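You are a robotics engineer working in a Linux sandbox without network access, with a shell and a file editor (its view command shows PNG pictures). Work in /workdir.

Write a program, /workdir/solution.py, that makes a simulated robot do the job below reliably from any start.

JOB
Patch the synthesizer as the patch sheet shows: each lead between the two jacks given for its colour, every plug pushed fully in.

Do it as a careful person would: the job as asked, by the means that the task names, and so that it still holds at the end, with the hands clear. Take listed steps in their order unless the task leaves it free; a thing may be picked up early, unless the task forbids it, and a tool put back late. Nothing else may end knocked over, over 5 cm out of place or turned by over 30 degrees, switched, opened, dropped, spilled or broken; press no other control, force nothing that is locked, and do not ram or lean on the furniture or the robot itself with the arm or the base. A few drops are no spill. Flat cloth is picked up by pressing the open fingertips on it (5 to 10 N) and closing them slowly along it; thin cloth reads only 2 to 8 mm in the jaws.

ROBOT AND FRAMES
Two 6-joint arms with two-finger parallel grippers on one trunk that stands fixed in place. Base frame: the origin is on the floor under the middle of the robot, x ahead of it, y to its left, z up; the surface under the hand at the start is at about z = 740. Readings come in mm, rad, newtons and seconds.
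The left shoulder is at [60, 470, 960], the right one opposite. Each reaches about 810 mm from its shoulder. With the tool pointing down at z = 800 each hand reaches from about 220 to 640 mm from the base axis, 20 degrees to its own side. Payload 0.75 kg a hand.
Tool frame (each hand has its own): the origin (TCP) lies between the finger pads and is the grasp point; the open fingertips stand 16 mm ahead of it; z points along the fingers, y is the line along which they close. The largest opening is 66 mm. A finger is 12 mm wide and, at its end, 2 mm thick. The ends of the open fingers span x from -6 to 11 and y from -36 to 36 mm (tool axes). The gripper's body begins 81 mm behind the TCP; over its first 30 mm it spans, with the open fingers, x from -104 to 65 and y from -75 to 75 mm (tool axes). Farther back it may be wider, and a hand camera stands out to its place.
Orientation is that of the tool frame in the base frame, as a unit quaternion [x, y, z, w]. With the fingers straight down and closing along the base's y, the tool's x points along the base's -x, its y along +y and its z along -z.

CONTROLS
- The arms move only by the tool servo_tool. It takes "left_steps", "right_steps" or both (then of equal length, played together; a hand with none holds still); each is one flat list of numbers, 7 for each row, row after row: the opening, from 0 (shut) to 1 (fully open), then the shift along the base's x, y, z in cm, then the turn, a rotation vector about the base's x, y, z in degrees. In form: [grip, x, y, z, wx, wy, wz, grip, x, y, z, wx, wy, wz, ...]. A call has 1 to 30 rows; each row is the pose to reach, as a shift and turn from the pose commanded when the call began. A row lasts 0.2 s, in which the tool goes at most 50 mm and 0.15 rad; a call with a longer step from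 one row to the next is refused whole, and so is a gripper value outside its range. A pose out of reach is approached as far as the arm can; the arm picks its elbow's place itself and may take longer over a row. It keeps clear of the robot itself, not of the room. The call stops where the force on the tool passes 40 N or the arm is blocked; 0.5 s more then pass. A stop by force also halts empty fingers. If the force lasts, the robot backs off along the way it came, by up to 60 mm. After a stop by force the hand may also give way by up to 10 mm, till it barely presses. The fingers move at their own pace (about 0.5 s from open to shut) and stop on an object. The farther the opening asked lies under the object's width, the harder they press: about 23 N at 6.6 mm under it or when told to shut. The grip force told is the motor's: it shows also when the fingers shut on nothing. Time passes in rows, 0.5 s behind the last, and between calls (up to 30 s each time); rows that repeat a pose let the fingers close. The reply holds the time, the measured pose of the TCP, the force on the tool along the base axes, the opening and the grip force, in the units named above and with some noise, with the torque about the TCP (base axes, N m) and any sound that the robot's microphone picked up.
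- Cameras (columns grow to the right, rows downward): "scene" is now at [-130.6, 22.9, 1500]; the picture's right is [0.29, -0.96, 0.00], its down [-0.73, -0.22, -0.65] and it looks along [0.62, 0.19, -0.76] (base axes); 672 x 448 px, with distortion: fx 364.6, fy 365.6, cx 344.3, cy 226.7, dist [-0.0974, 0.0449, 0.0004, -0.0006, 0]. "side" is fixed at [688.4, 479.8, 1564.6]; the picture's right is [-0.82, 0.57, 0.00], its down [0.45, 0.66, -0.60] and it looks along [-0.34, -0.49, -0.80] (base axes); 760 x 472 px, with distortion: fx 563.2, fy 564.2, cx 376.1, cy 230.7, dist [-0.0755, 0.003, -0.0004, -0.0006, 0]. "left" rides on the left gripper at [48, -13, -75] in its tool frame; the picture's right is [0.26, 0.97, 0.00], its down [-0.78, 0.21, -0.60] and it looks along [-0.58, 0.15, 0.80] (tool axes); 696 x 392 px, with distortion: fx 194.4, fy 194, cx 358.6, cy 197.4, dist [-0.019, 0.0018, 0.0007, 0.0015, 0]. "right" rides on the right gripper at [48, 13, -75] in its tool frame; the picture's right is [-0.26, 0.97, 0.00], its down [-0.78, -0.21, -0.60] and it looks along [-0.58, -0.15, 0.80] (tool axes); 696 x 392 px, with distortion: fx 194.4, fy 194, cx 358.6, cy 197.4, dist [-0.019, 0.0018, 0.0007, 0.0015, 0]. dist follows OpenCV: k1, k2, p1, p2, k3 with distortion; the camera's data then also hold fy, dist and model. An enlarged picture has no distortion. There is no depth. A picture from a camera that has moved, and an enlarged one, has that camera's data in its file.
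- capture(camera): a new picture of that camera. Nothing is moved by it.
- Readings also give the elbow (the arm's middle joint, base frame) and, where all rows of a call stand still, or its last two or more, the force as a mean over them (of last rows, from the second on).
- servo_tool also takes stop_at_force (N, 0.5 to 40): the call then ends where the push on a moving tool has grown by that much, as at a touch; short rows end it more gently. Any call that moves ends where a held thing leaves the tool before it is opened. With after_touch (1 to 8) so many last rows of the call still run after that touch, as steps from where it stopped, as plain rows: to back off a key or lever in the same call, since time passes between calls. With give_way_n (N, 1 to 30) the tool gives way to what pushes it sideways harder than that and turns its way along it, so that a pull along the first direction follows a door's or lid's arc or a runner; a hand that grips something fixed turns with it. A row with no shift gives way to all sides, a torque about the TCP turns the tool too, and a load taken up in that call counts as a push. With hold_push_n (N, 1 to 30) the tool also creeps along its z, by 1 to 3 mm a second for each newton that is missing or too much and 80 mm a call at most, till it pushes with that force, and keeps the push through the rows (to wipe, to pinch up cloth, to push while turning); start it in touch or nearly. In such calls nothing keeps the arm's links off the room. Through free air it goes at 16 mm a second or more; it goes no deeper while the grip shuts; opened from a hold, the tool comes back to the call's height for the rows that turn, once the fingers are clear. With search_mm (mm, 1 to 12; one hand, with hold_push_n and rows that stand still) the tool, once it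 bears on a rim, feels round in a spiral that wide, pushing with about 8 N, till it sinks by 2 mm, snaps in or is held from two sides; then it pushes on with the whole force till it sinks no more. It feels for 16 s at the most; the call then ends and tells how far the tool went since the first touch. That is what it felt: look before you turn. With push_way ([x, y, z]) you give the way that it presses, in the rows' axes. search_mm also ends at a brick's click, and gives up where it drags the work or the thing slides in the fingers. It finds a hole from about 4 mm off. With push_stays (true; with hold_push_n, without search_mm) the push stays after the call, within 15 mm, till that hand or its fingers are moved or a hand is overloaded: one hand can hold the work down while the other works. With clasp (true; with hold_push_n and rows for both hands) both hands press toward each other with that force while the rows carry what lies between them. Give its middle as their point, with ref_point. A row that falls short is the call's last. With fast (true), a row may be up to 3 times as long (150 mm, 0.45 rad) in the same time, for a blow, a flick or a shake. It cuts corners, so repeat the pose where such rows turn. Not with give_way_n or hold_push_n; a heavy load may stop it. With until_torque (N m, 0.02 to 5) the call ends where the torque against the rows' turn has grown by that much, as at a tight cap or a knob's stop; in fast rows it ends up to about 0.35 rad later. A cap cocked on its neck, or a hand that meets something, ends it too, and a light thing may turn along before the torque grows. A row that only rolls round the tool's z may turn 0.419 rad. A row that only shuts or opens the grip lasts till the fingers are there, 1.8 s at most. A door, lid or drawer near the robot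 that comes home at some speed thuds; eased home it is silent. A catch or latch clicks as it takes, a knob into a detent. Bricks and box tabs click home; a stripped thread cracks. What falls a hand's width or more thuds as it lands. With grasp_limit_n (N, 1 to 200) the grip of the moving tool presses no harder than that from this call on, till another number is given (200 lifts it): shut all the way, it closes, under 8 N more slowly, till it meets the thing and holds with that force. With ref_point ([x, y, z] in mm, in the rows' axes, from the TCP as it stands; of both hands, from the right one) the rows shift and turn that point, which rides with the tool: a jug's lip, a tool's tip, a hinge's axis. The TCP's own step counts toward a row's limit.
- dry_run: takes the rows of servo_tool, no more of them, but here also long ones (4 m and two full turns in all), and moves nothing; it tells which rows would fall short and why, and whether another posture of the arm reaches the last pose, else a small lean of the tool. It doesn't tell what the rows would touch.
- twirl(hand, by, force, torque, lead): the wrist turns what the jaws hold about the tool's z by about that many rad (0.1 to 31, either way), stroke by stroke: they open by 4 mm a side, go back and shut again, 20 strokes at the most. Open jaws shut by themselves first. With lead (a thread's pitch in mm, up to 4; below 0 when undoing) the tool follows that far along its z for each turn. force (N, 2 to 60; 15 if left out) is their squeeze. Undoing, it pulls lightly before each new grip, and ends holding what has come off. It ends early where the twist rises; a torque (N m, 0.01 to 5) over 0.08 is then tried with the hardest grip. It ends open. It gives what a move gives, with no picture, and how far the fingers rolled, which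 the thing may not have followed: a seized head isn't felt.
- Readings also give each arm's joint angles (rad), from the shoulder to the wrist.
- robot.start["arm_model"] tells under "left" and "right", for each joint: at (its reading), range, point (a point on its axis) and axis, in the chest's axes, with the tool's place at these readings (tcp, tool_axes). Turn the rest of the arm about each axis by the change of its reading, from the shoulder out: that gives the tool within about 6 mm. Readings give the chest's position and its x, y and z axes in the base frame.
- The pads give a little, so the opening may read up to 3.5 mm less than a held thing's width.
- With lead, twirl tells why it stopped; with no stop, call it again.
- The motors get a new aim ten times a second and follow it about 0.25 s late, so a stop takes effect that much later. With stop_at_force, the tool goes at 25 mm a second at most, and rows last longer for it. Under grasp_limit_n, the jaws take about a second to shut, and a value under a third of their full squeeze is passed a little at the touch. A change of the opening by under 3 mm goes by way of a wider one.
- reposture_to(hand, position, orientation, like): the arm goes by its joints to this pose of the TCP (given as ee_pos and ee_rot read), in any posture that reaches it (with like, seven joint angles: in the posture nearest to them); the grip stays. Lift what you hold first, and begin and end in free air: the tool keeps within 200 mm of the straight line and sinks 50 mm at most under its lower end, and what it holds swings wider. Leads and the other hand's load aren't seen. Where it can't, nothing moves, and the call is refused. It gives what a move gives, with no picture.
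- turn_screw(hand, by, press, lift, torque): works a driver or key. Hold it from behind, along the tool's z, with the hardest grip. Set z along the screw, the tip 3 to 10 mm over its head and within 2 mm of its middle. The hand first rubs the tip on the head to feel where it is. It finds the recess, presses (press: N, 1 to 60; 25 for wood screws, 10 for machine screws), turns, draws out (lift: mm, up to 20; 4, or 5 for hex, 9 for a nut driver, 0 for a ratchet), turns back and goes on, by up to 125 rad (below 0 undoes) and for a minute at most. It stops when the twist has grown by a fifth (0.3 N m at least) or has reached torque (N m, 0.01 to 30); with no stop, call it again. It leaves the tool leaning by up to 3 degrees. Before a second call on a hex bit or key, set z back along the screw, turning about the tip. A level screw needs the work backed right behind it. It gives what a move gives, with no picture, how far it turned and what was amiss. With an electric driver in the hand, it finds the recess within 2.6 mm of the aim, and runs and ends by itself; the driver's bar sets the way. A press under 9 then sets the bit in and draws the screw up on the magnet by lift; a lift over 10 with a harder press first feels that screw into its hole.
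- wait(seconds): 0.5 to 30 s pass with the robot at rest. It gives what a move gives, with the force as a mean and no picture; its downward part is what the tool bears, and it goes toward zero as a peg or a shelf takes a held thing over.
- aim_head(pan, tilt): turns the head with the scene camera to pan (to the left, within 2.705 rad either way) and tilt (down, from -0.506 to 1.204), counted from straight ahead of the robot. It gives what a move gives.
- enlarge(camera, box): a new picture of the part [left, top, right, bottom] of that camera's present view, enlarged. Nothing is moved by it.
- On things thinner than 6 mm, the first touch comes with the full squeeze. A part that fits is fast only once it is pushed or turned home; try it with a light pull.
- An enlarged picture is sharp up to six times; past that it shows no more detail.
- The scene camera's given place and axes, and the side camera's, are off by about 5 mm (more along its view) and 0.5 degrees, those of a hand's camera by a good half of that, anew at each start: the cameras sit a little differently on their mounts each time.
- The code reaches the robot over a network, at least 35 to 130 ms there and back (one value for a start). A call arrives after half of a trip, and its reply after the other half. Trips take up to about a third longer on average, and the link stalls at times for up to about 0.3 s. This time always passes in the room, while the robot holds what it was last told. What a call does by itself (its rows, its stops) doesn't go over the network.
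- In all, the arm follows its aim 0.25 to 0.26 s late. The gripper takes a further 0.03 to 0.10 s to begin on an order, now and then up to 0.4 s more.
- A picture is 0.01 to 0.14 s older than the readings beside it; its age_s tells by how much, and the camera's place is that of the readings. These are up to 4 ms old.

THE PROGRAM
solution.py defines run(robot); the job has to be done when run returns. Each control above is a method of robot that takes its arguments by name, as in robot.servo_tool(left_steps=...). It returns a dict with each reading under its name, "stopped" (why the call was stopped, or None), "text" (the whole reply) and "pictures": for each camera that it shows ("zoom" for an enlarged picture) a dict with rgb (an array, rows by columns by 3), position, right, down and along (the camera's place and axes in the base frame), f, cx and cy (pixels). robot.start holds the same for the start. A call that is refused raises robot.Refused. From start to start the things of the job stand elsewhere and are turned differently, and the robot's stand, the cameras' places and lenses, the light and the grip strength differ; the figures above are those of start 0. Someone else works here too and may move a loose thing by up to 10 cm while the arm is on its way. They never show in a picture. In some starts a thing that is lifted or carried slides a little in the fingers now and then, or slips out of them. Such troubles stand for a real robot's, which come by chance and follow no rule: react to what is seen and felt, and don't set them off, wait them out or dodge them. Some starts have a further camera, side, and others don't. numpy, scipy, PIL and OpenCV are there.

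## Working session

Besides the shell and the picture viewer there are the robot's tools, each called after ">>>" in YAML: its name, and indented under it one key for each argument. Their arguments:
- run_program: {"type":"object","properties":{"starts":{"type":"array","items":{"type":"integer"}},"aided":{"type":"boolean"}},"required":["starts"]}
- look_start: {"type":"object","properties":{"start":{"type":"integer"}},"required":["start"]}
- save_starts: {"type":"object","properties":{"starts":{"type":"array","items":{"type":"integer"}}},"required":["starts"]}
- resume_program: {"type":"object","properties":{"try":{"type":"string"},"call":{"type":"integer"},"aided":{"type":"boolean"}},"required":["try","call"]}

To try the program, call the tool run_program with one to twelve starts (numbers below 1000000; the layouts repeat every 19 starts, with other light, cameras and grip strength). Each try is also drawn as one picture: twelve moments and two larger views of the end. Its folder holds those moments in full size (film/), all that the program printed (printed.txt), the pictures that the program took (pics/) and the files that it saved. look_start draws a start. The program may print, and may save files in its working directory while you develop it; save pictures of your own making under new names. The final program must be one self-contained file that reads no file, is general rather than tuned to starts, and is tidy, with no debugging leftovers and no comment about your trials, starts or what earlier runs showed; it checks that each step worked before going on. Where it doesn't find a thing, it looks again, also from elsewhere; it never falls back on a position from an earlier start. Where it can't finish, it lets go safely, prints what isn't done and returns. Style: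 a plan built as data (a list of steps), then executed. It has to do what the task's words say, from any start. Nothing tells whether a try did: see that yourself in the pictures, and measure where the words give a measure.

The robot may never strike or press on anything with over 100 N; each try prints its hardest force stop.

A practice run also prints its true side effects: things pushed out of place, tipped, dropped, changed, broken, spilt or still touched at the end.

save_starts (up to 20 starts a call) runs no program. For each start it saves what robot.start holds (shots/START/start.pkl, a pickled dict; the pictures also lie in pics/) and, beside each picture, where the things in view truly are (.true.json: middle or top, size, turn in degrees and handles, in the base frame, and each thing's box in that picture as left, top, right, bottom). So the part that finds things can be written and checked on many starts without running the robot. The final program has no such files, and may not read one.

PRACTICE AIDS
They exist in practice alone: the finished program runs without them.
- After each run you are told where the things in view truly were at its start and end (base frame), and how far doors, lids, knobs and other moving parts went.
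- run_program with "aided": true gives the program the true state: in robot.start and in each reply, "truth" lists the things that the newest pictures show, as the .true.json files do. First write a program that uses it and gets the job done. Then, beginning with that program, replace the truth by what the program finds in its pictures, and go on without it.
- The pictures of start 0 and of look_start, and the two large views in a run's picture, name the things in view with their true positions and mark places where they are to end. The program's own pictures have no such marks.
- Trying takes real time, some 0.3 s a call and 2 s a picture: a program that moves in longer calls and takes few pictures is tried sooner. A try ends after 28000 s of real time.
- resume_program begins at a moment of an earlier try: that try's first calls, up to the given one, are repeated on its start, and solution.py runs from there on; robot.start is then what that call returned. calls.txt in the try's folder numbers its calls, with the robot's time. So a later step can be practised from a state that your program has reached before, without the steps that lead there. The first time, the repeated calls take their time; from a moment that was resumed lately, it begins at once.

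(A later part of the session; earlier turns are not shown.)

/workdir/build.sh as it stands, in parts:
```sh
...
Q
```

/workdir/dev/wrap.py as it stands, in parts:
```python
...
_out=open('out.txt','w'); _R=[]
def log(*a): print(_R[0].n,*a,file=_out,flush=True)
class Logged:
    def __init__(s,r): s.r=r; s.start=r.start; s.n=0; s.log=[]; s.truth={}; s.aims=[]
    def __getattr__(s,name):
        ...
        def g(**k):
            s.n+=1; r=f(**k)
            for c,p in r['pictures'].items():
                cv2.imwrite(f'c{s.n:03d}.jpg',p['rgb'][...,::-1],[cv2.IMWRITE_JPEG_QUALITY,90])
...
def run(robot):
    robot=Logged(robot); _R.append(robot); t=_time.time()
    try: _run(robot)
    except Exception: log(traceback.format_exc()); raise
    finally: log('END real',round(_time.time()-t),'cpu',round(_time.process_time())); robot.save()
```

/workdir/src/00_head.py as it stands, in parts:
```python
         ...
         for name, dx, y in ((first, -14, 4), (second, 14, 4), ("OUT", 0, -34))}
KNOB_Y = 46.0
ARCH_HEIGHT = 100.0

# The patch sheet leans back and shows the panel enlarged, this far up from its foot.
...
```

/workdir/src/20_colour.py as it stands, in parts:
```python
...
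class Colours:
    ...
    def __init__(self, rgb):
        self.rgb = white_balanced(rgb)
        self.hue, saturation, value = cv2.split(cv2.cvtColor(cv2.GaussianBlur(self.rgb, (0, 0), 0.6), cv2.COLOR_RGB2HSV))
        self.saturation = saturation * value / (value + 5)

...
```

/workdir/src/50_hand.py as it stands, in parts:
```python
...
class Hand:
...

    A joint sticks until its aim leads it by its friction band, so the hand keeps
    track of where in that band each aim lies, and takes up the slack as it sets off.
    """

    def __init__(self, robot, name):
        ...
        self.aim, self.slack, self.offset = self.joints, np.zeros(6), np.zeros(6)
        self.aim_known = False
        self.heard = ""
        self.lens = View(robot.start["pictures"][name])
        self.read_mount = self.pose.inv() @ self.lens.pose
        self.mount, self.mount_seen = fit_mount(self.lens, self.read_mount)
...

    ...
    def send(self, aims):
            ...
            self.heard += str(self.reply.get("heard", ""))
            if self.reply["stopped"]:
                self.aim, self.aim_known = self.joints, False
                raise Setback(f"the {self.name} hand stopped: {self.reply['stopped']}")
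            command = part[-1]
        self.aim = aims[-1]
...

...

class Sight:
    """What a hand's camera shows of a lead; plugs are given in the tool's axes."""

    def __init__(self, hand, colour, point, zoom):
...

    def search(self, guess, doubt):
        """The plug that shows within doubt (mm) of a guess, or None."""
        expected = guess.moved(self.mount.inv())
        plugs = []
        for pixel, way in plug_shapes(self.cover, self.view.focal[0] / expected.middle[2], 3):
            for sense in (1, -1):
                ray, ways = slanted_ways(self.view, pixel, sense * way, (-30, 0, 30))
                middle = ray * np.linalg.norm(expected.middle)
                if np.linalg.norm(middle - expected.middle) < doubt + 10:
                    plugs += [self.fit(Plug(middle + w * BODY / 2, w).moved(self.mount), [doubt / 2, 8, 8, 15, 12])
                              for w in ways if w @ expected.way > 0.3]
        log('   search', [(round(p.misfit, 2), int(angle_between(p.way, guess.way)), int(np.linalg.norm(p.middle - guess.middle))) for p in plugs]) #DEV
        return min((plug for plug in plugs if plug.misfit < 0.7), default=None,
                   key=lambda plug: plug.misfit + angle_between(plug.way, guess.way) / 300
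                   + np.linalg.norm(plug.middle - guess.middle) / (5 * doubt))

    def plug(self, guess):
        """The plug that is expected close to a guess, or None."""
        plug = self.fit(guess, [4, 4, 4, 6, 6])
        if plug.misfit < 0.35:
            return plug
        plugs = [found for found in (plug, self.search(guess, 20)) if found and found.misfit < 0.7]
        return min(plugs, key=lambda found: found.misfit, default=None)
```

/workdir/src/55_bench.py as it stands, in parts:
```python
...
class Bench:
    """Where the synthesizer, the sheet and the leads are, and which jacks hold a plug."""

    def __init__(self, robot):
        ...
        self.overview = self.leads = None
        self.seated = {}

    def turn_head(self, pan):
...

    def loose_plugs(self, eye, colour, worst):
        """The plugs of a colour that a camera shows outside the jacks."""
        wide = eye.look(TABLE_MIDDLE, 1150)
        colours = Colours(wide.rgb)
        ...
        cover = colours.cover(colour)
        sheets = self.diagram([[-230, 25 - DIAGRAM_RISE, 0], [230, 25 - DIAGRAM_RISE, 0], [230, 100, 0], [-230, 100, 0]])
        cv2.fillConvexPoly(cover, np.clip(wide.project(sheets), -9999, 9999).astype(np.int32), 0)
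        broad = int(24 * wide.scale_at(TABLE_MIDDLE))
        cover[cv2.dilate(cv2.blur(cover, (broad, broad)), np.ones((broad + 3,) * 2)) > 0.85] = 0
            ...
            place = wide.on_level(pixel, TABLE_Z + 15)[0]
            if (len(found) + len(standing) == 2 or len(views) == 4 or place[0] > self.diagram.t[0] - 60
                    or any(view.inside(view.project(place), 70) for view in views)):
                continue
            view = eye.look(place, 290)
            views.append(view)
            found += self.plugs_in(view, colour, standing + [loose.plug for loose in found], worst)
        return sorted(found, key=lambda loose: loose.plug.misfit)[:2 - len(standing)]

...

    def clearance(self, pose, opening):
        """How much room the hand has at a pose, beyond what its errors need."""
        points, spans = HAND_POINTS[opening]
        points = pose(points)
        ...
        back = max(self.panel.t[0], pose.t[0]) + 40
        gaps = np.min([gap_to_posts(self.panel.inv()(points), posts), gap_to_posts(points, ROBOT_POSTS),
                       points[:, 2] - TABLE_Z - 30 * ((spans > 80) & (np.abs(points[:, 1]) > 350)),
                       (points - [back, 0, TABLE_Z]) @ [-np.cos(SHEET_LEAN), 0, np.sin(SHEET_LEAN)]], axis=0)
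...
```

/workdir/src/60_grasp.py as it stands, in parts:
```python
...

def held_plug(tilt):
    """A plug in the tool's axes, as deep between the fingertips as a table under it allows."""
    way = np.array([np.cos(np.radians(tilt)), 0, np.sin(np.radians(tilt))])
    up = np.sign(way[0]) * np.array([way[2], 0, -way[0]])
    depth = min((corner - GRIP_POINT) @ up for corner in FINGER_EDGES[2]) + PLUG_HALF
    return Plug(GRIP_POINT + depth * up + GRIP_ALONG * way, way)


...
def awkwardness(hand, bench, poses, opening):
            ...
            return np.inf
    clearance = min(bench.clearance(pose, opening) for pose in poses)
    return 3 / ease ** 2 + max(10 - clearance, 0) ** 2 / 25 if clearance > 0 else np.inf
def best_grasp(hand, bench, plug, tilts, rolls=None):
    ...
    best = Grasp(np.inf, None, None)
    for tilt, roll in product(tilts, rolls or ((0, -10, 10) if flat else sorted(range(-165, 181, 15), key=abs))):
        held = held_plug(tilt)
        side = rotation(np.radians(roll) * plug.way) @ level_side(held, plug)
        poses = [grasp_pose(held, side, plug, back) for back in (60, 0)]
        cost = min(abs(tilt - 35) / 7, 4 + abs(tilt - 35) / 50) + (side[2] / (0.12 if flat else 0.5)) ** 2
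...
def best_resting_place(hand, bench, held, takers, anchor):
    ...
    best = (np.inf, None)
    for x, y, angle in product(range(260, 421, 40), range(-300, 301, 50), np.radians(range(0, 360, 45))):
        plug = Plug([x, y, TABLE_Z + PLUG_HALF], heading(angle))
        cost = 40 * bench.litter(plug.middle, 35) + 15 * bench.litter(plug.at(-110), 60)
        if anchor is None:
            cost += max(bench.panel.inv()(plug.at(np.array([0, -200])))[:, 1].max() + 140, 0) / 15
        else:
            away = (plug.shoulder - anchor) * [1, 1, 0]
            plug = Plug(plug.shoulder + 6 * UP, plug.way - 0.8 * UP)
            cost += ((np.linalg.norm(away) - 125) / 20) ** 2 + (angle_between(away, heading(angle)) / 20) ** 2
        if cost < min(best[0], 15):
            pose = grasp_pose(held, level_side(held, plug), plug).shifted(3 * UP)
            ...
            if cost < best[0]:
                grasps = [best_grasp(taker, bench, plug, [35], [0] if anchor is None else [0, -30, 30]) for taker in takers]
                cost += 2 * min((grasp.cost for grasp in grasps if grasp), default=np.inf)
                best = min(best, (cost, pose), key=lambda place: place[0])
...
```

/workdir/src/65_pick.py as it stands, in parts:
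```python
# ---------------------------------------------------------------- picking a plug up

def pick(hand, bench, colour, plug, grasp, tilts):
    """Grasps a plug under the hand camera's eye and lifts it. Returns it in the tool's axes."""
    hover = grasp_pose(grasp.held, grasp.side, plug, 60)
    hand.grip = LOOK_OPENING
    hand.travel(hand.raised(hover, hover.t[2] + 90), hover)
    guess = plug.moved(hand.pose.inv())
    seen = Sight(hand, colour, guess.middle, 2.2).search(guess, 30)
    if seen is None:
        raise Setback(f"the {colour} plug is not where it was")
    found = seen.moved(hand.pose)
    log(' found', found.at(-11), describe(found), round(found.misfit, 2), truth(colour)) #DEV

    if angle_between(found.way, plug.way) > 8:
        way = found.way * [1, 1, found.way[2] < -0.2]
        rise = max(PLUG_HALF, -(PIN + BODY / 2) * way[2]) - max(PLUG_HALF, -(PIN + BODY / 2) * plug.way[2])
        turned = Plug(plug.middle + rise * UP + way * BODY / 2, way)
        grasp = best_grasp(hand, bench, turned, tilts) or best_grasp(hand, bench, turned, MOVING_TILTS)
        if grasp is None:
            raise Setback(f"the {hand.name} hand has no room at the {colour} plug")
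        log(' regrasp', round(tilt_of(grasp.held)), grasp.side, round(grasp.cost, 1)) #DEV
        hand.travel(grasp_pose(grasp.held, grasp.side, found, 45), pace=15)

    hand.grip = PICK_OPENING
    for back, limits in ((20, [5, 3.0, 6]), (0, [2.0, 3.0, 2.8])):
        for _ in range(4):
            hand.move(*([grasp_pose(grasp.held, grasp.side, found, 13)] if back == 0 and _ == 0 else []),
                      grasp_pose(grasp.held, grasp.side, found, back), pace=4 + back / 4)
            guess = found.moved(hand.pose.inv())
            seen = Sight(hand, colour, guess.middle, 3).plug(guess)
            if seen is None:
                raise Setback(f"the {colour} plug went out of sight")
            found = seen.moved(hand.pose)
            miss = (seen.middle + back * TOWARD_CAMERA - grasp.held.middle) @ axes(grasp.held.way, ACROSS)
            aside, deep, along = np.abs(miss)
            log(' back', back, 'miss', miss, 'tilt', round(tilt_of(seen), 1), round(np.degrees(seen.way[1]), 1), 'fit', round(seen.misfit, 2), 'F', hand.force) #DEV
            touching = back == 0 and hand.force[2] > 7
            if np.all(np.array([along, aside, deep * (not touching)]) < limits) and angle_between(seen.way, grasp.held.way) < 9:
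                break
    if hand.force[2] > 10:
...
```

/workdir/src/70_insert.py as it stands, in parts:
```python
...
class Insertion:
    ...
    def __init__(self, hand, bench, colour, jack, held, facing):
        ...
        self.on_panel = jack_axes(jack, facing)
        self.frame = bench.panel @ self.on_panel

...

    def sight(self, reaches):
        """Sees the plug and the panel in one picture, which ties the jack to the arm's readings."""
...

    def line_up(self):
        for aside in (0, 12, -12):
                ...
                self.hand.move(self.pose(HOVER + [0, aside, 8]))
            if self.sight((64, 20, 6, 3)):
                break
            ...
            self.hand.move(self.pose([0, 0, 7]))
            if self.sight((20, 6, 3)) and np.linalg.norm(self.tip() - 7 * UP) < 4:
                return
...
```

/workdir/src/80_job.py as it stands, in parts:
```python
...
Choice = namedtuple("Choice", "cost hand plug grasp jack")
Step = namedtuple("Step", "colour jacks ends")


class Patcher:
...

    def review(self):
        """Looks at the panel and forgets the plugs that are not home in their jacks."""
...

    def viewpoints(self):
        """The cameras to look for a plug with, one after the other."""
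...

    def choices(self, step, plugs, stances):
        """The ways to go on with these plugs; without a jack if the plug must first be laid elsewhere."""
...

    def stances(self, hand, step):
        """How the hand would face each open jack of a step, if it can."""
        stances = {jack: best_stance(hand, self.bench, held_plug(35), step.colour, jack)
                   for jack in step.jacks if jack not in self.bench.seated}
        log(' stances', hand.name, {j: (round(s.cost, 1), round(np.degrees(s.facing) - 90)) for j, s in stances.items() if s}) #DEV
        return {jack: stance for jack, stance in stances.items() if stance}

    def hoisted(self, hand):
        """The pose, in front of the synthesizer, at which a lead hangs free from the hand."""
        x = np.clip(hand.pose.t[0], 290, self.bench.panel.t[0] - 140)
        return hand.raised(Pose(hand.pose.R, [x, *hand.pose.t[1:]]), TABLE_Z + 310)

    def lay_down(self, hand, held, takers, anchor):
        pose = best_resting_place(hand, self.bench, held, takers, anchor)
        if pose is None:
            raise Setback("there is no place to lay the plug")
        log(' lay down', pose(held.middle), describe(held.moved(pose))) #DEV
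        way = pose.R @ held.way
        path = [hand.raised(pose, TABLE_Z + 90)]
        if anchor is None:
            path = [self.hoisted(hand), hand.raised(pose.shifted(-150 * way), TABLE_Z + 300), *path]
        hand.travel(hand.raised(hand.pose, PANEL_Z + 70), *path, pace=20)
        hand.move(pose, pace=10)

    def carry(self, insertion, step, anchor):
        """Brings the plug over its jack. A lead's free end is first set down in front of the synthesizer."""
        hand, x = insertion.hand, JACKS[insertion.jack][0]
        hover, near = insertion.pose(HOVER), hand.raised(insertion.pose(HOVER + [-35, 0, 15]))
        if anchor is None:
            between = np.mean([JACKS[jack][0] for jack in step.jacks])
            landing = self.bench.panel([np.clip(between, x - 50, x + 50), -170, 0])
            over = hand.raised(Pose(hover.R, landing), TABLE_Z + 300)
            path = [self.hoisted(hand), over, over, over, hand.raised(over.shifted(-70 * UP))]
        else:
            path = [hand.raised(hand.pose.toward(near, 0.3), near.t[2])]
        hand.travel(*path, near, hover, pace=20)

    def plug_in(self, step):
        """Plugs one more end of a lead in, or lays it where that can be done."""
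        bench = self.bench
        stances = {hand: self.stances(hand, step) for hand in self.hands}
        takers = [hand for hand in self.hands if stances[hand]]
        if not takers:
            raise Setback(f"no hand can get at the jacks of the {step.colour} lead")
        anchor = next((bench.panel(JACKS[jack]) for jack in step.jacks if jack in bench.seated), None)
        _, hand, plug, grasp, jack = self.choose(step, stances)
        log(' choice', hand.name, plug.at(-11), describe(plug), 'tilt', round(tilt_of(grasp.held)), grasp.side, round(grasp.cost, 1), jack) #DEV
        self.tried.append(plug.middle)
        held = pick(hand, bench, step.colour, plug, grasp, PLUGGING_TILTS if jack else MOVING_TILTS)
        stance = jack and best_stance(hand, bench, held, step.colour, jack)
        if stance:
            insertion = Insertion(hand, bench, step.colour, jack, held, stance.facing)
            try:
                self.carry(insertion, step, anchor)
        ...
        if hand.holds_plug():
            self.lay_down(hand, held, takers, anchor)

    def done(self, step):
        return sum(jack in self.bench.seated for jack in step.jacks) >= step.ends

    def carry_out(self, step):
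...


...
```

```bash
cd /workdir && cp -r src src_019 && python3 - <<'Q'
import re
def sub(f,a,b,n=1):
    s=open(f).read(); assert s.count(a)==n,(f,a,s.count(a)); open(f,'w').write(s.replace(a,b))

sub('src/00_head.py','''KNOB_Y = 46.0
ARCH_HEIGHT = 100.0
''','''KNOB_Y, TABLE_EDGE_Y = 46.0, -290.0
ARCH_HEIGHT = 100.0
''')
sub('src/20_colour.py','''        self.hue, saturation, value = cv2.split(cv2.cvtColor(cv2.GaussianBlur(self.rgb, (0, 0), 0.6), cv2.COLOR_RGB2HSV))
''','''        smooth = cv2.GaussianBlur(self.rgb, (0, 0), 0.6)
        self.hue, saturation, value = cv2.split(cv2.cvtColor(smooth, cv2.COLOR_RGB2HSV))
''')
f='src/50_hand.py'
sub(f,'''    track of where in that band each aim lies, and takes up the slack as it sets off.
''','''    track of where in that band each aim lies, and takes up the slack as it sets off.
    Its drift is how far its readings lie from the places that the scene camera tells.
''')
sub(f,'''        self.aim_known = False
        self.heard = ""
''','''        self.aim_known = False
        self.drift = np.zeros(3)
        self.heard = ""
''')
sub(f,'''            if self.reply["stopped"]:
                self.aim, self.aim_known = self.joints, False
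                raise Setback(f"the {self.name} hand stopped: {self.reply['stopped']}")
''','''            if self.reply["stopped"] or "out of reach" in self.reply["text"]:
                self.aim, self.aim_known = self.joints, False
                raise Setback(self.reply["stopped"] or f"the {self.name} hand fell short")
''')
s=open(f).read()
i=s.index('    def search(self, guess, doubt):')
s=s[:i]+'''    def search(self, guess, doubt):
        """The plug that shows within doubt (mm) of a guess, or None."""
        expected = guess.moved(self.mount.inv())
        plugs = []
        for pixel, way in plug_shapes(self.cover, self.view.focal[0] / expected.middle[2], 3):
            for sense in (1, -1):
                ray, ways = slanted_ways(self.view, pixel, sense * way, (-30, 0, 30))
                middle = ray * np.linalg.norm(expected.middle)
                if np.linalg.norm(middle - expected.middle) < doubt + 10:
                    plugs += [self.fit(Plug(middle + w * BODY / 2, w).moved(self.mount), [doubt / 2, 8, 8, 15, 12])
                              for w in ways if w @ expected.way > 0.3]

        def unlikeness(plug):
            aside = np.linalg.norm(np.cross(plug.middle - guess.middle, unit(plug.middle - self.mount.t)))
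            return plug.misfit + angle_between(plug.way, guess.way) / 300 + aside / (3 * doubt)

        log('   search', [(round(p.misfit, 2), int(angle_between(p.way, guess.way)), int(np.linalg.norm(p.middle - guess.middle))) for p in plugs]) #DEV
        return min((plug for plug in plugs if plug.misfit < 0.7), key=unlikeness, default=None)

    def plug(self, guess):
        """The plug that is expected close to a guess, or None."""
        plug = self.fit(guess, [4, 4, 4, 6, 6])
        if plug.misfit < 0.35:
            return plug
        plugs = [found for found in (plug, self.search(guess, 20)) if found and found.misfit < 0.7]
        return min(plugs, key=lambda found: found.misfit, default=None)

    def tempered(self, seen, guess, trust=1.0):
        """A seen plug whose distance and slant, which show poorly, are drawn toward those of a guess."""
        ray = unit(seen.middle - self.mount.t)
        doubt = 1 - trust * np.interp(seen.misfit, [0.13, 0.4], [0.9, 0.25])
        slant = (seen.way + doubt * (guess.way - seen.way)) @ ray
        way = unit(seen.way - ray * (seen.way @ ray)) * np.sqrt(1 - slant ** 2) + slant * ray
        middle = seen.middle + doubt * ray * ((guess.middle - seen.middle) @ ray)
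        return Plug(middle + way * BODY / 2, way, seen.misfit)

    def over_panel(self, picture, tool, rough):
        """The tool's pose in the panel's axes, from a close or a rough guess of it; None if the panel doesn't show."""
        hidden = self.fingers | self.colours.leads(margin=2)
        reaches = (64, 20, 6, 3) if rough else (20, 6, 3)
        around, neighbours = product((0, -20, 20), (0, -25, 25), [0]), product((0, -56, 56), [0], [0])
        for shifts in (around, neighbours) if rough else ([0],):
            tool, agree = max((track_panel(self.view, tool.shifted(shift), self.mount, picture,
                                           np.array([8, 8, 8, 4, 4, 4.0]), reaches, hidden) for shift in shifts),
                              key=lambda found: found[1])
        log(' agree', agree) #DEV
        return tool if agree >= 12 else None
'''
s=s.replace('"""What a hand\'s camera shows of a lead; plugs are given in the tool\'s axes."""','"""What a hand\'s camera shows of a lead and of the panel; plugs are given in the tool\'s axes."""')
open(f,'w').write(s)

f='src/55_bench.py'
sub(f,'''    """Where the synthesizer, the sheet and the leads are, and which jacks hold a plug."""
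''','''    """Where the synthesizer, the sheet and the leads are, which jacks hold a plug, and which of those stand proud."""
''')
sub(f,'''        self.seated = {}
''','''        self.seated, self.proud = {}, {}
''')
sub(f,'''    def loose_plugs(self, eye, colour, worst):
        """The plugs of a colour that a camera shows outside the jacks."""
''','''    def loose_plugs(self, eye, colour, worst, shunned):
        """The plugs of a colour that a camera shows outside the jacks, other than the shunned ones."""
''')
sub(f,'''        sheets = self.diagram([[-230, 25 - DIAGRAM_RISE, 0], [230, 25 - DIAGRAM_RISE, 0], [230, 100, 0], [-230, 100, 0]])
        cv2.fillConvexPoly(cover, np.clip(wide.project(sheets), -9999, 9999).astype(np.int32), 0)
''','''        foot = 25 - DIAGRAM_RISE
        sheet = self.diagram([[-230, foot, 0], [230, foot, 0], [230, 100, 0], [-230, 100, 0]])
        cv2.fillConvexPoly(cover, np.clip(wide.project(sheet), -9999, 9999).astype(np.int32), 0)
''')
sub(f,'''            if (len(found) + len(standing) == 2 or len(views) == 4 or place[0] > self.diagram.t[0] - 60
                    or any(view.inside(view.project(place), 70) for view in views)):
                continue
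            view = eye.look(place, 290)
            views.append(view)
            found += self.plugs_in(view, colour, standing + [loose.plug for loose in found], worst)
''','''            if (len(found) + len(standing) >= 2 or len(views) == 4 or place[0] > self.diagram.t[0] - 60
                    or abs(place[1]) > 520 or any(view.inside(view.project(place), 70) for view in views)):
                continue
            view = eye.look(place, 290)
            views.append(view)
            found += self.plugs_in(view, colour, standing + shunned + [loose.plug for loose in found], worst)
''')
sub(f,'''    def clearance(self, pose, opening):
        """How much room the hand has at a pose, beyond what its errors need."""
''','''    def clearance(self, hand, pose, opening):
        """How much room a hand has at a pose, beyond what its errors need."""
''')
sub(f,'''        gaps = np.min([gap_to_posts(self.panel.inv()(points), posts), gap_to_posts(points, ROBOT_POSTS),
''','''        gaps = np.min([gap_to_posts(self.panel.inv()(points), posts), gap_to_posts(points + hand.drift, ROBOT_POSTS),
''')

f='src/60_grasp.py'
sub(f,'''def held_plug(tilt):
    """A plug in the tool's axes, as deep between the fingertips as a table under it allows."""
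''','''def held_plug(tilt, roll=0):
    """A plug in the tool's axes, as deep between the fingertips as a table allows them when they roll round it."""
''')
sub(f,'''    return Plug(GRIP_POINT + depth * up + GRIP_ALONG * way, way)
''','''    return Plug(GRIP_POINT + (depth - abs(roll) / 6) * up + GRIP_ALONG * way, way)
''')
sub(f,'bench.clearance(pose, opening)','bench.clearance(hand, pose, opening)')
sub(f,'''    for tilt, roll in product(tilts, rolls or ((0, -10, 10) if flat else sorted(range(-165, 181, 15), key=abs))):
        held = held_plug(tilt)
''','''    for tilt, roll in product(tilts, rolls or sorted(range(-18, 19, 6) if flat else range(-165, 181, 15), key=abs)):
        held = held_plug(tilt, roll * flat)
''')
sub(f,'for back in (60, 0)]','for back in (60, 25, 0)]')
sub(f,'''    for x, y, angle in product(range(260, 421, 40), range(-300, 301, 50), np.radians(range(0, 360, 45))):
        plug = Plug([x, y, TABLE_Z + PLUG_HALF], heading(angle))
        cost = 40 * bench.litter(plug.middle, 35) + 15 * bench.litter(plug.at(-110), 60)
        if anchor is None:
            cost += max(bench.panel.inv()(plug.at(np.array([0, -200])))[:, 1].max() + 140, 0) / 15
''','''    for x, y, angle in product(range(-350, 351, 50), range(-240, -119, 30), np.radians(range(0, 360, 45))):
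        plug = Plug([x, y, TABLE_Z + PLUG_HALF - PANEL_Z], heading(angle)).moved(bench.panel)
        cost = 40 * bench.litter(plug.middle, 35) + 15 * bench.litter(plug.at(-110), 60)
        cost += max(300 - plug.middle[0], 0) / 10
        if anchor is None:
            ends = np.array([y, y - 220 * np.sin(angle)])
            cost += max(ends.max() + 140, 0) / 15 + max(TABLE_EDGE_Y + 50 - ends.min(), 0) / 5
''')
sub(f,'''            away = (plug.shoulder - anchor) * [1, 1, 0]
            plug = Plug(plug.shoulder + 6 * UP, plug.way - 0.8 * UP)
            cost += ((np.linalg.norm(away) - 125) / 20) ** 2 + (angle_between(away, heading(angle)) / 20) ** 2
''','''            away = (plug.shoulder - anchor) * [1, 1, 0]
            cost += ((np.linalg.norm(away) - 125) / 20) ** 2 + (angle_between(away, plug.way) / 20) ** 2
            plug = Plug(plug.shoulder + 6 * UP, plug.way - 0.8 * UP)
''')
sub(f,'''                grasps = [best_grasp(taker, bench, plug, [35], [0] if anchor is None else [0, -30, 30]) for taker in takers]
''','''                rolls = [0] if anchor is None else [0, -30, 30]
                grasps = [best_grasp(taker, bench, plug, [35], rolls) for taker in takers]
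''')

open('src/65_pick.py','w').write('''# ---------------------------------------------------------------- picking a plug up

def hover_over(hand, bench, colour, plug, grasp, tilts):
    """Brings the hand over a plug. Returns the plug as the hand's camera finds it, and the grasp that suits it."""
    expected = plug.moved(Pose(t=hand.drift))
    hover = grasp_pose(grasp.held, grasp.side, expected, 60)
    hand.grip = LOOK_OPENING
    hand.travel(hand.raised(hover, hover.t[2] + 90), hover)
    guess = expected.moved(hand.pose.inv())
    sight = Sight(hand, colour, guess.middle, 2.2)
    seen = sight.search(guess, 30)
    if seen is None:
        raise Setback(f"the {colour} plug is not where it was")
    found = sight.tempered(seen, guess, 0.4 if plug.way[2] > -0.3 else 0.7).moved(hand.pose)
    log(' found', found.middle - expected.middle, describe(found), round(found.misfit, 2), truth(colour)) #DEV

    shift = (found.middle - expected.middle) * [1, 1, 0]
    shift *= np.linalg.norm(shift) > 18
    if angle_between(found.way, plug.way) > 10 or shift.any():
        way = unit(found.way * [1, 1, found.way[2] < -0.2])
        shift[2] = max(PLUG_HALF, -(PIN + BODY / 2) * way[2]) - max(PLUG_HALF, -(PIN + BODY / 2) * plug.way[2])
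        plug = Plug(plug.middle + shift + way * BODY / 2, way)
        grasp = best_grasp(hand, bench, plug, tilts) or best_grasp(hand, bench, plug, MOVING_TILTS)
        if grasp is None:
            raise Setback(f"the {hand.name} hand has no room at the {colour} plug")
        log(' regrasp', round(tilt_of(grasp.held)), grasp.side, round(grasp.cost, 1)) #DEV
        hand.travel(grasp_pose(grasp.held, grasp.side, found, 55), pace=15)
    return found, grasp


def close_in(hand, colour, found, grasp):
    """Brings the open fingers round a plug, looking after each move. Returns the plug in the tool's axes."""
    hand.grip = PICK_OPENING
    floor = grasp_pose(grasp.held, grasp.side, found).t[2] - 8

    def target(back):
        pose = grasp_pose(grasp.held, grasp.side, found, back)
        return pose.shifted(max(floor - pose.t[2], 0) * UP)

    for backs, limits in (([20], [3.0, 6.0, 5.0, 9]), ([13, 0], [3.0, 2.8, 2.0, 9])):
        for _ in range(4):
            hand.move(*map(target, backs), pace=4 + backs[-1] / 4)
            backs = backs[-1:]
            guess = found.moved(hand.pose.inv())
            sight = Sight(hand, colour, guess.middle, 3)
            seen = sight.plug(guess)
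            if seen is None:
                raise Setback(f"the {colour} plug went out of sight")
            raw = seen #DEV
            seen = sight.tempered(seen, guess)
            found = seen.moved(hand.pose)
            miss = (seen.middle + backs[0] * TOWARD_CAMERA - grasp.held.middle) @ axes(grasp.held.way, ACROSS)
            log(' back', backs[0], 'miss', miss, 'tilt', round(tilt_of(raw), 1), round(np.degrees(seen.way[1]), 1), 'fit', round(seen.misfit, 2), 'F', hand.force, 'z', round(found.middle[2] - hand.drift[2], 1)) #DEV
            if backs[0] == 0 and hand.force[2] > 7:
                floor, miss[1] = hand.pose.t[2], 0
            error = np.max(np.abs([*miss, angle_between(seen.way, grasp.held.way)]) / limits)
            if error < 1:
                break
        if error > 2:
            raise Setback(f"the fingers do not come to rest round the {colour} plug")
    if hand.force[2] > 10:
        hand.move(hand.pose.shifted(0.5 * UP), strain=0)
    return seen


def pick(hand, bench, colour, plug, grasp, tilts):
    """Grasps a plug under the hand camera's eye and lifts it. Returns it in the tool's axes."""
    seen = close_in(hand, colour, *hover_over(hand, bench, colour, plug, grasp, tilts))
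    hand.set_grip(0)
    log(' closed', hand.opening, hand.force) #DEV
    if not hand.holds_plug():
        raise Setback(f"the fingers did not close on the {colour} plug alone")
    hand.move(hand.pose.shifted(19 * UP), hand.raised(hand.pose, hand.pose.t[2] + 50), pace=10)
    return check_held(hand, colour, Plug(seen.shoulder * [1, 0, 1], seen.way * [1, 0, 1]))


def check_held(hand, colour, held, sight=None):
    """The held plug, as known so far and as the hand's camera shows it now."""
    if not hand.holds_plug():
        raise Setback(f"the {colour} plug slipped out of the fingers")
    sight = sight or Sight(hand, colour, held.middle, 3)
    seen, unmoved = sight.plug(held), sight.fit(held, [0.01, 0.3, 0.3, 0.3, 0.01])
    if seen is None:
        log(' held unseen', round(unmoved.misfit, 2)) #DEV
        return held
    log(' held', seen.at(-GRIP_ALONG) - GRIP_POINT, 'tip', seen.tip, 'tilt', round(tilt_of(seen), 1), round(np.degrees(seen.way[1]), 1), 'fit', round(seen.misfit, 2), round(unmoved.misfit, 2), 'w', hand.opening) #DEV
    if seen.misfit < 0.6 * unmoved.misfit:
        return sight.tempered(seen, held)
    return sight.tempered(seen, held, 0.5) if seen.misfit < 1.1 * unmoved.misfit else unmoved
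''')

f='src/70_insert.py'
s=open(f).read()
i=s.index('    def sight(self, reaches):'); j=s.index('    def line_up(self):')
s=s[:i]+'''    def sight(self, rough):
        """Sees the plug and the panel in one picture, which ties the jack to the arm's readings."""
        hand = self.hand
        sight = Sight(hand, self.colour, self.held.at(0), 2)
        self.held = check_held(hand, self.colour, self.held, sight)
        guess = self.on_panel @ self.frame.inv() @ hand.pose
        tool = sight.over_panel(self.bench.picture, guess, rough)
        before = self.tip() #DEV
        if tool is None or np.linalg.norm(tool.t - guess.t) > 30:
            log(' lost', tool and tool.t - guess.t) #DEV
            return False
        self.frame = hand.pose @ tool.inv() @ self.on_panel
        log(' tip', before, '->', self.tip(), truth(self.colour)) #DEV
        return True

'''+s[j:]
s=s.replace('self.frame = bench.panel @ self.on_panel','self.frame = (bench.panel @ self.on_panel).shifted(hand.drift)')
s=s.replace('self.sight((64, 20, 6, 3))','self.sight(rough=True)').replace('self.sight((20, 6, 3))','self.sight(rough=False)')
open(f,'w').write(s)

f='src/80_job.py'
s=open(f).read()
i=s.index('    def review(self):'); j=s.index('    def viewpoints(self):')
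s=s[:i]+'''    def learn_drift(self, hand):
        """Shows the panel to the hand's camera, to tie the hand's readings to the scene camera's."""
        bench, held = self.bench, held_plug(35)
        for jack in ("LFO OUT", "OSC OUT", "CLOCK OUT") if hand.name == "left" else ("FILTER OUT", "ENV OUT", "AMP OUT"):
            stance = best_stance(hand, bench, held, "red", jack)
            if stance:
                pose = bench.panel @ jack_axes(jack, stance.facing) @ upright(held, HOVER + [20, 0, 5])
                hand.travel(hand.raised(pose, PANEL_Z + 130), hand.raised(pose))
                sight = Sight(hand, "red", held.at(0), 2)
                tool = sight.over_panel(bench.picture, bench.panel.inv() @ hand.pose, rough=True)
                if tool:
                    hand.drift = hand.pose(GRIP_POINT) - bench.panel(tool(GRIP_POINT))
                    log('drift', hand.name, hand.drift) #DEV
                    break
        hand.park()

    def review(self):
        """Looks at the panel, forgets the plugs that have left their jacks and notes those that are not home."""
        bench = self.bench
        view = bench.view_panel() or bench.find_panel()
        colours = Colours(view.rgb)
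        heights = {jack: bench.seat_height(view, colours, jack) for jack in bench.seated}
        bench.seated = {jack: bench.seated[jack] for jack in heights if heights[jack] is not None}
        bench.proud = {jack: heights[jack] for jack in bench.seated if heights[jack] > 3}
        log('GONE', heights) if bench.proud or len(heights) > len(bench.seated) else None #DEV

'''+s[j:]
i=s.index('    def choices(self, step, plugs, stances):'); j=s.index('    def carry(self, insertion, step, anchor):')
s=s[:i]+'''    def stances(self, hand, step):
        """How the hand would face each open jack of a step, if it can."""
        stances = {jack: best_stance(hand, self.bench, held_plug(35), step.colour, jack)
                   for jack in step.jacks if jack not in self.bench.seated}
        log(' stances', hand.name, {j: (round(s.cost, 1), round(np.degrees(s.facing) - 90)) for j, s in stances.items() if s}) #DEV
        return {jack: stance for jack, stance in stances.items() if stance}

    def best_choice(self, step, plugs):
        """The best way to go on with these plugs, or None; without a jack if the plug must first be laid elsewhere."""
        choices = []
        for hand in self.hands if plugs else ():
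            stances = self.stances(hand, step)
            for plug, crowding in plugs:
                doubt = 30 * crowding + 20 * max(plug.misfit - 0.45, 0) + 4 * self.tries_at(plug)
                grasp = best_grasp(hand, self.bench, plug, PLUGGING_TILTS)
                for jack, stance in stances.items() if grasp else ():
                    choices.append(Choice(doubt + grasp.cost + stance.cost, hand, plug, grasp, jack))
                grasp = best_grasp(hand, self.bench, plug, MOVING_TILTS)
                if grasp:
                    choices.append(Choice(doubt + grasp.cost + 15, hand, plug, grasp, None))
        return min(choices, key=lambda choice: choice.cost, default=None)

    def tries_at(self, plug):
        return sum(np.linalg.norm(plug.middle - tried.middle) < 15 for tried in self.tried)

    def choose_loose(self, step, count):
        """Looks for so many loose plugs, from one place after the other. Returns the best choice, or None."""
        shunned = [plug for plug in self.tried if self.tries_at(plug) > 1]
        for worst in (0.62, 0.8)[:count]:
            for eye in self.viewpoints():
                plugs = self.bench.loose_plugs(eye, step.colour, worst, shunned)
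                log(' eye', eye.camera, [round(float(p.crowding), 2) for p in plugs], 'truth', truth(step.colour)) #DEV
                choice = self.best_choice(step, plugs)
                if choice or len(plugs) == count:
                    return choice
        return None

    def take(self, step, choice):
        """Picks the chosen plug up: (the hand, the plug in it, the jack it is meant for)."""
        if choice is None:
            raise Setback(f"no {step.colour} plug can be found and grasped")
        for hand in self.hands:
            hand.park()
        _, hand, plug, grasp, jack = choice
        log(' choice', hand.name, plug.at(-11), describe(plug), 'tilt', round(tilt_of(grasp.held)), grasp.side, round(grasp.cost, 1), jack) #DEV
        self.tried.append(plug)
        return hand, pick(hand, self.bench, step.colour, plug, grasp, PLUGGING_TILTS if jack else MOVING_TILTS), jack

    def fetch(self, step):
        """Takes a loose plug; or, to begin anew, one that stands proud or whose other end can't be got at."""
        bench = self.bench
        standing = sorted((jack for jack in step.jacks if jack in bench.seated), key=lambda jack: jack in bench.proud)
        choice = None if set(standing) & set(bench.proud) else self.choose_loose(step, 2 - len(standing))
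        if choice or not standing:
            return self.take(step, choice)
        jack = standing[-1]
        log('UNPLUG', jack) #DEV
        plug = Plug(bench.panel(JACKS[jack]) + bench.proud.get(jack, 0) * UP, -UP)
        del bench.seated[jack]
        try:
            return self.take(step, self.best_choice(step, [Loose(plug, 0)]))
        except self.troubles:
            bench.seated[jack] = step.colour
            raise

    def hoisted(self, hand):
        """The pose, in front of the synthesizer, at which a lead hangs free from the hand."""
        x, y, z = self.bench.panel.inv()(hand.pose.t)
        place = self.bench.panel([x, np.clip(y, TABLE_EDGE_Y + 70, -140), z])
        return hand.raised(Pose(hand.pose.R, [max(place[0], 290), *place[1:]]), TABLE_Z + 310)

    def lay_down(self, hand, held, step, anchor):
        takers = [taker for taker in self.hands if self.stances(taker, step)] or self.hands
        pose = best_resting_place(hand, self.bench, held, takers, anchor)
        if pose is None:
            raise Setback("there is no place to lay the plug")
        log(' lay down', pose(held.middle), describe(held.moved(pose))) #DEV
        pose, way = pose.shifted(hand.drift), pose.R @ held.way
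        path = [hand.raised(pose, TABLE_Z + 90)]
        if anchor is None:
            path = [self.hoisted(hand), hand.raised(pose.shifted(-150 * way), TABLE_Z + 300), *path]
        hand.travel(hand.raised(hand.pose, PANEL_Z + 70), *path, pace=20)
        hand.move(pose, pace=10)

'''+s[j:]
i=s.index('    def plug_in(self, step):'); j=s.index('        stance = jack and best_stance')
s=s[:i]+'''    def plug_in(self, step):
        """Plugs one more end of a lead in, or lays it where that can be done."""
        bench = self.bench
        hand, held, jack = self.fetch(step)
        anchor = next((bench.panel(JACKS[other]) for other in step.jacks if other in bench.seated), None)
'''+s[j:]
s=s.replace('self.lay_down(hand, held, takers, anchor)','self.lay_down(hand, held, step, anchor)')
s=s.replace('''        return sum(jack in self.bench.seated for jack in step.jacks) >= step.ends
''','''        return len(set(step.jacks) & set(self.bench.seated) - set(self.bench.proud)) >= step.ends
''')
s=s.replace('''        for _ in range(5):
            if self.done(step):''','''        for _ in range(8):
            if self.done(step):''')
s=s.replace('''        plan = make_plan(patcher.bench.read_patch())
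''','''        plan = make_plan(patcher.bench.read_patch())
        for hand in patcher.hands:
            patcher.learn_drift(hand)
''')
open(f,'w').write(s)

sub('dev/wrap.py','''            s.n+=1; r=f(**k)
''','''            if s.n>=CAP or s.setbacks>=SETBACKS: raise Cap()
            s.n+=1; r=f(**k)
''')
sub('dev/wrap.py','''def log(*a): print(_R[0].n,*a,file=_out,flush=True)
''','''CAP,SETBACKS=620,9
class Cap(BaseException): pass
_print=print
def print(*a): _print(_R[0].n,'PRINT',*a,file=_out,flush=True)
def log(*a):
    _print(_R[0].n,*a,file=_out,flush=True)
    _R[0].setbacks+=str(a[0]).startswith('SETBACK')
''')
sub('dev/wrap.py','s.n=0; s.log=[];','s.n=0; s.setbacks=0; s.log=[];')
sub('dev/wrap.py','''    try: _run(robot)
''','''    pickle.dump(robot.start,open('start.pkl','wb'))
    try: _run(robot)
    except Cap: log('CAPPED')
''')
Q
./build.sh final && python3 dev/names.py; cat dev/t10.py; ls dev; df -h /workdir | tail -1; du -sh runs/019_start0
```

```text
long 1460 121
import sys,time; sys.path.insert(0,'dev')
from u import *
from lib import *
outs=[]
for s in (1,2,5):
    R=run_pics(f'runs/017_start{s}')
    T=[t for n in R for t in R[n][1]['truth'] if t['name'].endswith('plug')]
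    w=View(load(R[5][0])); W=Colours(w.rgb)
    for i,c in enumerate(HUES):
        plug_shapes.scores=[]; t=time.time()
        sh=plug_shapes(W.cover(c),w.focal[0]/950,6); print(s,c,plug_shapes.scores,end=' ')
        v=View(load(R[8+i][0])); C=Colours(v.rgb); cov=C.cover(c); hid=C.leads(c)
        sc=v.focal[0]/v.pose.inv()(v.on_level(v.size/2,745))[0,2]
        im=v.rgb.copy()
        for px,way in plug_shapes(cov,sc):
            t=time.time(); p=resting_plug(v,cov,hid,px,way,740)
            print('|',round(p.way[2],2),round(p.misfit,2),p.middle[:2].astype(int),end=' ')
        print()
base0.py
col.py
e1.py
e2.py
e3.py
e4.py
e5.py
e6.py
e7.py
e8.py
fits.py
fm.py
layouts.py
lib.py
log.py
m1.py
m2.py
names.py
old_plug.py
plot.py
replay.py
resid.py
show.sh
stops.py
t1.py
t10.py
t2.py
t20.py
t21.py
t22.py
t23.py
t24.py
t25.py
t26.py
t3.py
t4.py
t5.py
t6.py
t7.py
t8.py
t9.py
u.py
wrap.py
x.py
/dev/vda        252G  2.5G   79G   4% /
50M	runs/019_start0
```

```bash
cd /workdir && cat > dev/ed.py <<'Q'
def sub(f,a,b,n=1):
    s=open(f).read(); assert s.count(a)==n,(f,a,s.count(a)); open(f,'w').write(s.replace(a,b))
def cut(f,a,b,new):
    s=open(f).read(); i=s.index(a); j=s.index(b,i) if b else len(s); open(f,'w').write(s[:i]+new+s[j:])
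Q
python3 - <<'Q'
import sys; sys.path.insert(0,'dev')
from ed import *
f='src/50_hand.py'
cut(f,'\n    def over_panel(',None,'')
sub(f,"shows of a lead and of the panel;","shows of a lead;")
sub(f,'''

class Sight:''','''
    def over_panel(self, view, picture, tool, rough):
        """The tool's pose in the panel's axes, from a close or a rough guess of it; None if the panel doesn't show."""
        hidden = finger_mask(view, self.mount, self.opening, 0.4) | Colours(view.rgb).leads(margin=2)
        spread, reaches = np.array([8, 8, 8, 4, 4, 4.0]), (64, 20, 6, 3) if rough else (20, 6, 3)
        around, neighbours = product((0, -20, 20), (0, -25, 25), [0]), product((0, -56, 56), [0], [0])
        for shifts in (around, neighbours) if rough else ([0],):
            tool, agree = max((track_panel(view, tool.shifted(shift), self.mount, picture, spread, reaches, hidden)
                               for shift in shifts), key=lambda found: found[1])
        log(' agree', agree) #DEV
        return tool if agree >= 12 else None


class Sight:''')
sub('src/70_insert.py','sight.over_panel(self.bench.picture, guess, rough)','hand.over_panel(sight.view, self.bench.picture, guess, rough)')
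f='src/80_job.py'
cut(f,'    def learn_drift(','    def review(','''    def attempt(self, action, subject):
        """Does one thing; whatever comes of it, the hands are clear afterwards."""
        try:
            action(subject)
        except self.troubles as trouble:
            print(f"Setback: {trouble}")
            log('SETBACK', trouble, truth(getattr(subject, 'colour', ''))) #DEV
            snapshot(self) #DEV
        for hand in self.hands:
            self.let_go(hand)

    def learn_drift(self, hand):
        """Shows the panel to the hand's camera, to tie the hand's readings to the scene camera's."""
        bench, held = self.bench, held_plug(35)
        for module in ("LFO", "OSC", "CLOCK") if hand.name == "left" else ("FILTER", "ENV", "AMP"):
            jack = f"{module} OUT"
            stance = best_stance(hand, bench, held, None, jack)
            if stance:
                pose = bench.panel @ jack_axes(jack, stance.facing) @ upright(held, HOVER + [20, 0, 5])
                hand.travel(hand.raised(pose, PANEL_Z + 130), hand.raised(pose))
                tool = hand.over_panel(hand.look(held.at(0), 2), bench.picture, bench.panel.inv() @ hand.pose, True)
                if tool:
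                    hand.drift = hand.pose(GRIP_POINT) - bench.panel(tool(GRIP_POINT))
                    log('drift', hand.name, hand.drift) #DEV
                    return

''')
sub(f,'''        choices = []
        for hand in self.hands if plugs else ():
            stances = self.stances(hand, step)
            for plug, crowding in plugs:
                doubt = 30 * crowding + 20 * max(plug.misfit - 0.45, 0) + 4 * self.tries_at(plug)
                grasp = best_grasp(hand, self.bench, plug, PLUGGING_TILTS)
                for jack, stance in stances.items() if grasp else ():
                    choices.append(Choice(doubt + grasp.cost + stance.cost, hand, plug, grasp, jack))
                grasp = best_grasp(hand, self.bench, plug, MOVING_TILTS)
                if grasp:
                    choices.append(Choice(doubt + grasp.cost + 15, hand, plug, grasp, None))
''','''        stances = {hand: self.stances(hand, step) for hand in self.hands}
        if not any(stances.values()):
            raise Setback(f"no hand can get at the jacks of the {step.colour} lead")
        choices = []
        for hand, (plug, crowding) in product(self.hands, plugs):
            doubt = 30 * crowding + 20 * max(plug.misfit - 0.45, 0) + 4 * self.tries_at(plug)
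            grasp = best_grasp(hand, self.bench, plug, PLUGGING_TILTS)
            for jack, stance in stances[hand].items() if grasp else ():
                choices.append(Choice(doubt + grasp.cost + stance.cost, hand, plug, grasp, jack))
            grasp = best_grasp(hand, self.bench, plug, MOVING_TILTS)
            if grasp:
                choices.append(Choice(doubt + grasp.cost + 15, hand, plug, grasp, None))
''')
sub(f,'''                choice = self.best_choice(step, plugs)
''','''                choice = self.best_choice(step, plugs) if plugs else None
''')
cut(f,'''            try:
                self.plug_in(step)''','            self.review()','''            self.attempt(self.plug_in, step)
''')
sub(f,'            patcher.learn_drift(hand)\n','            patcher.attempt(patcher.learn_drift, hand)\n')
Q
./build.sh final && python3 dev/names.py; ./build.sh dev/wrap.py; cat > dev/t27.py <<'Q'
from replay import *
lib.read_sheet.debug=1
for R in ('runs/019_start0','runs/019_start1','runs/019_start2'):
    r=Replay(R)
    p=r.patcher; b=r.bench
    t=time.time()
    b.seated={'ENV GATE':'purple','CLOCK OUT':'purple','LFO OUT':'blue','FILTER CUTOFF':'blue','OSC OUT':'red','FILTER IN':'red','ENV OUT':'green','AMP LEVEL':'green','AMP IN':'yellow','FILTER OUT':'yellow'}
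    full=dict(b.seated)
    for j,c in full.items():
        b.seated={k:v for k,v in full.items() if k!=j}
        st=Step(c,[k for k in full if full[k]==c],2)
        try: ch=p.best_choice(st,[Loose(Plug(b.panel(JACKS[j]),-UP),0)]); print(j,ch and (round(ch.cost,1),ch.hand.name,round(tilt_of(ch.grasp.held)),ch.jack),end='; ')
        except Setback as e: print(j,'no stance',end='; ')
    print(time.time()-t)
Q
cd /workdir && PYTHONPATH=dev python3 dev/t27.py | cut -c1-700
```

```text
Traceback (most recent call last):
  File "/workdir/dev/t27.py", line 1, in <module>
    from replay import *
  File "/workdir/dev/replay.py", line 1, in <module>
    from u import *
  File "/workdir/dev/u.py", line 1, in <module>
    import json,cv2,numpy as np,glob,pickle,sys
ModuleNotFoundError: No module named 'cv2'
```

```bash
cd /workdir && python3 dev/t27.py | cut -c1-500
```

```text
red 0.86 [(0.0, 'OSC WIDTH'), (0.62, 'FILTER IN'), (1.0, 'OSC OUT')]
yellow 0.86 [(0.0, 'OSC WIDTH'), (0.85, 'AMP IN'), (1.0, 'FILTER OUT')]
green 0.86 [(0.06, 'AMP IN'), (0.99, 'AMP LEVEL'), (1.0, 'ENV OUT')]
blue 0.86 [(0.1, 'FILTER IN'), (1.0, 'FILTER CUTOFF'), (1.0, 'LFO OUT')]
purple 0.86 [(0.16, 'OSC WIDTH'), (1.0, 'CLOCK OUT'), (1.0, 'ENV GATE')]
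ENV GATE (np.float64(13.4), 'right', 35, 'ENV GATE'); CLOCK OUT (np.float64(0.4), 'left', 35, 'CLOCK OUT'); LFO OUT (np.float64(0.4), 'left', 35, 'LFO OUT'); FILTER CUTOFF no stance; OSC OUT (np.float64(0.5), 'left', 35, 'OSC OUT'); FILTER IN no stance; ENV OUT (np.float64(0.8), 'left', 35, 'ENV OUT'); AMP LEVEL (np.float64(1.0), 'right', 35, 'AMP LEVEL'); AMP IN (np.float64(3.4), 'right', 35, 'AMP IN'); FILTER OUT (np.float64(0.6), 'right', 35, 'FILTER OUT'); 6.343524932861328
red 0.86 [(0.0, 'OSC WIDTH'), (0.59, 'FILTER IN'), (0.99, 'OSC OUT')]
yellow 0.86 [(0.0, 'OSC WIDTH'), (0.76, 'AMP IN'), (1.0, 'FILTER OUT')]
green 0.86 [(0.08, 'AMP IN'), (0.95, 'AMP LEVEL'), (1.0, 'ENV OUT')]
blue 0.86 [(0.07, 'FILTER IN'), (0.98, 'FILTER CUTOFF'), (1.0, 'LFO OUT')]
purple 0.86 [(0.07, 'OSC WIDTH'), (0.97, 'CLOCK OUT'), (0.99, 'ENV GATE')]
ENV GATE (np.float64(12.1), 'right', 35, 'ENV GATE'); CLOCK OUT (np.float64(0.5), 'left', 35, 'CLOCK OUT'); LFO OUT (np.float64(0.7), 'left', 35, 'LFO OUT'); FILTER CUTOFF no stance; OSC OUT (np.float64(1.1), 'right', 35, 'OSC OUT'); FILTER IN no stance; ENV OUT (np.float64(0.6), 'right', 35, 'ENV OUT'); AMP LEVEL (np.float64(1.2), 'right', 35, 'AMP LEVEL'); AMP IN (np.float64(3.4), 'right', 35, 'AMP IN'); FILTER OUT (np.float64(0.5), 'right', 35, 'FILTER OUT'); 5.136484861373901
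red 0.88 [(0.0, 'OSC WIDTH'), (0.48, 'FILTER IN'), (1.0, 'OSC OUT')]
yellow 0.88 [(0.0, 'OSC WIDTH'), (0.74, 'AMP IN'), (1.0, 'FILTER OUT')]
green 0.88 [(0.08, 'AMP IN'), (0.99, 'AMP LEVEL'), (1.0, 'ENV OUT')]
blue 0.88 [(0.09, 'FILTER IN'), (1.0, 'FILTER CUTOFF'), (1.0, 'LFO OUT')]
purple 0.88 [(0.16, 'OSC WIDTH'), (1.0, 'ENV GATE'), (1.0, 'CLOCK OUT')]
ENV GATE (np.float64(12.0), 'right', 45, 'ENV GATE'); CLOCK OUT (np.float64(0.3), 'left', 35, 'CLOCK OUT'); LFO OUT (np.float64(0.4), 'left', 35, 'LFO OUT'); FILTER CUTOFF no stance; OSC OUT (np.float64(0.6), 'left', 35, 'OSC OUT'); FILTER IN no stance; ENV OUT (np.float64(0.8), 'right', 35, 'ENV OUT'); AMP LEVEL (np.float64(1.2), 'right', 35, 'AMP LEVEL'); AMP IN (np.float64(4.0), 'right', 35, 'AMP IN'); FILTER OUT (np.float64(0.5), 'right', 35, 'FILTER OUT'); 8.006508111953735
```

```bash
cd /workdir && python3 - <<'Q'
import sys; sys.path.insert(0,'dev')
from ed import *
f='src/80_job.py'
cut(f,'    def carry_out(self, step):','\n\ndef make_plan','''    def carry_out(self, plan):
        """Works on the first step that the panel doesn't show done, till no such step has a try left."""
        tries = dict.fromkeys(plan, TRIES)
        while step := next((step for step in plan if tries[step] and not self.done(step)), None):
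            log('STEP', step, clock()) #DEV
            tries[step] -= 1
            self.attempt(self.plug_in, step)
            self.review()
''')
sub(f,'''        for step in plan * 2:
            patcher.carry_out(step)
''','''        patcher.carry_out(plan)
''')
sub(f,'''Step = namedtuple("Step", "colour jacks ends")
''','''Step = namedtuple("Step", "colour jacks ends")
TRIES = 12
''')
sub(f,'''        if choice is None:
            raise Setback(f"no {step''','''        if choice is None:
            self.tried.clear()
            raise Setback(f"no {step''')
sub(f,'''                bench.seated[jack] = step.colour
                return
''','''                bench.seated[jack] = step.colour
                self.tried.clear()
                return
''')
Q
./build.sh final && python3 dev/names.py; ./build.sh dev/wrap.py
```

```text
(no output)
```

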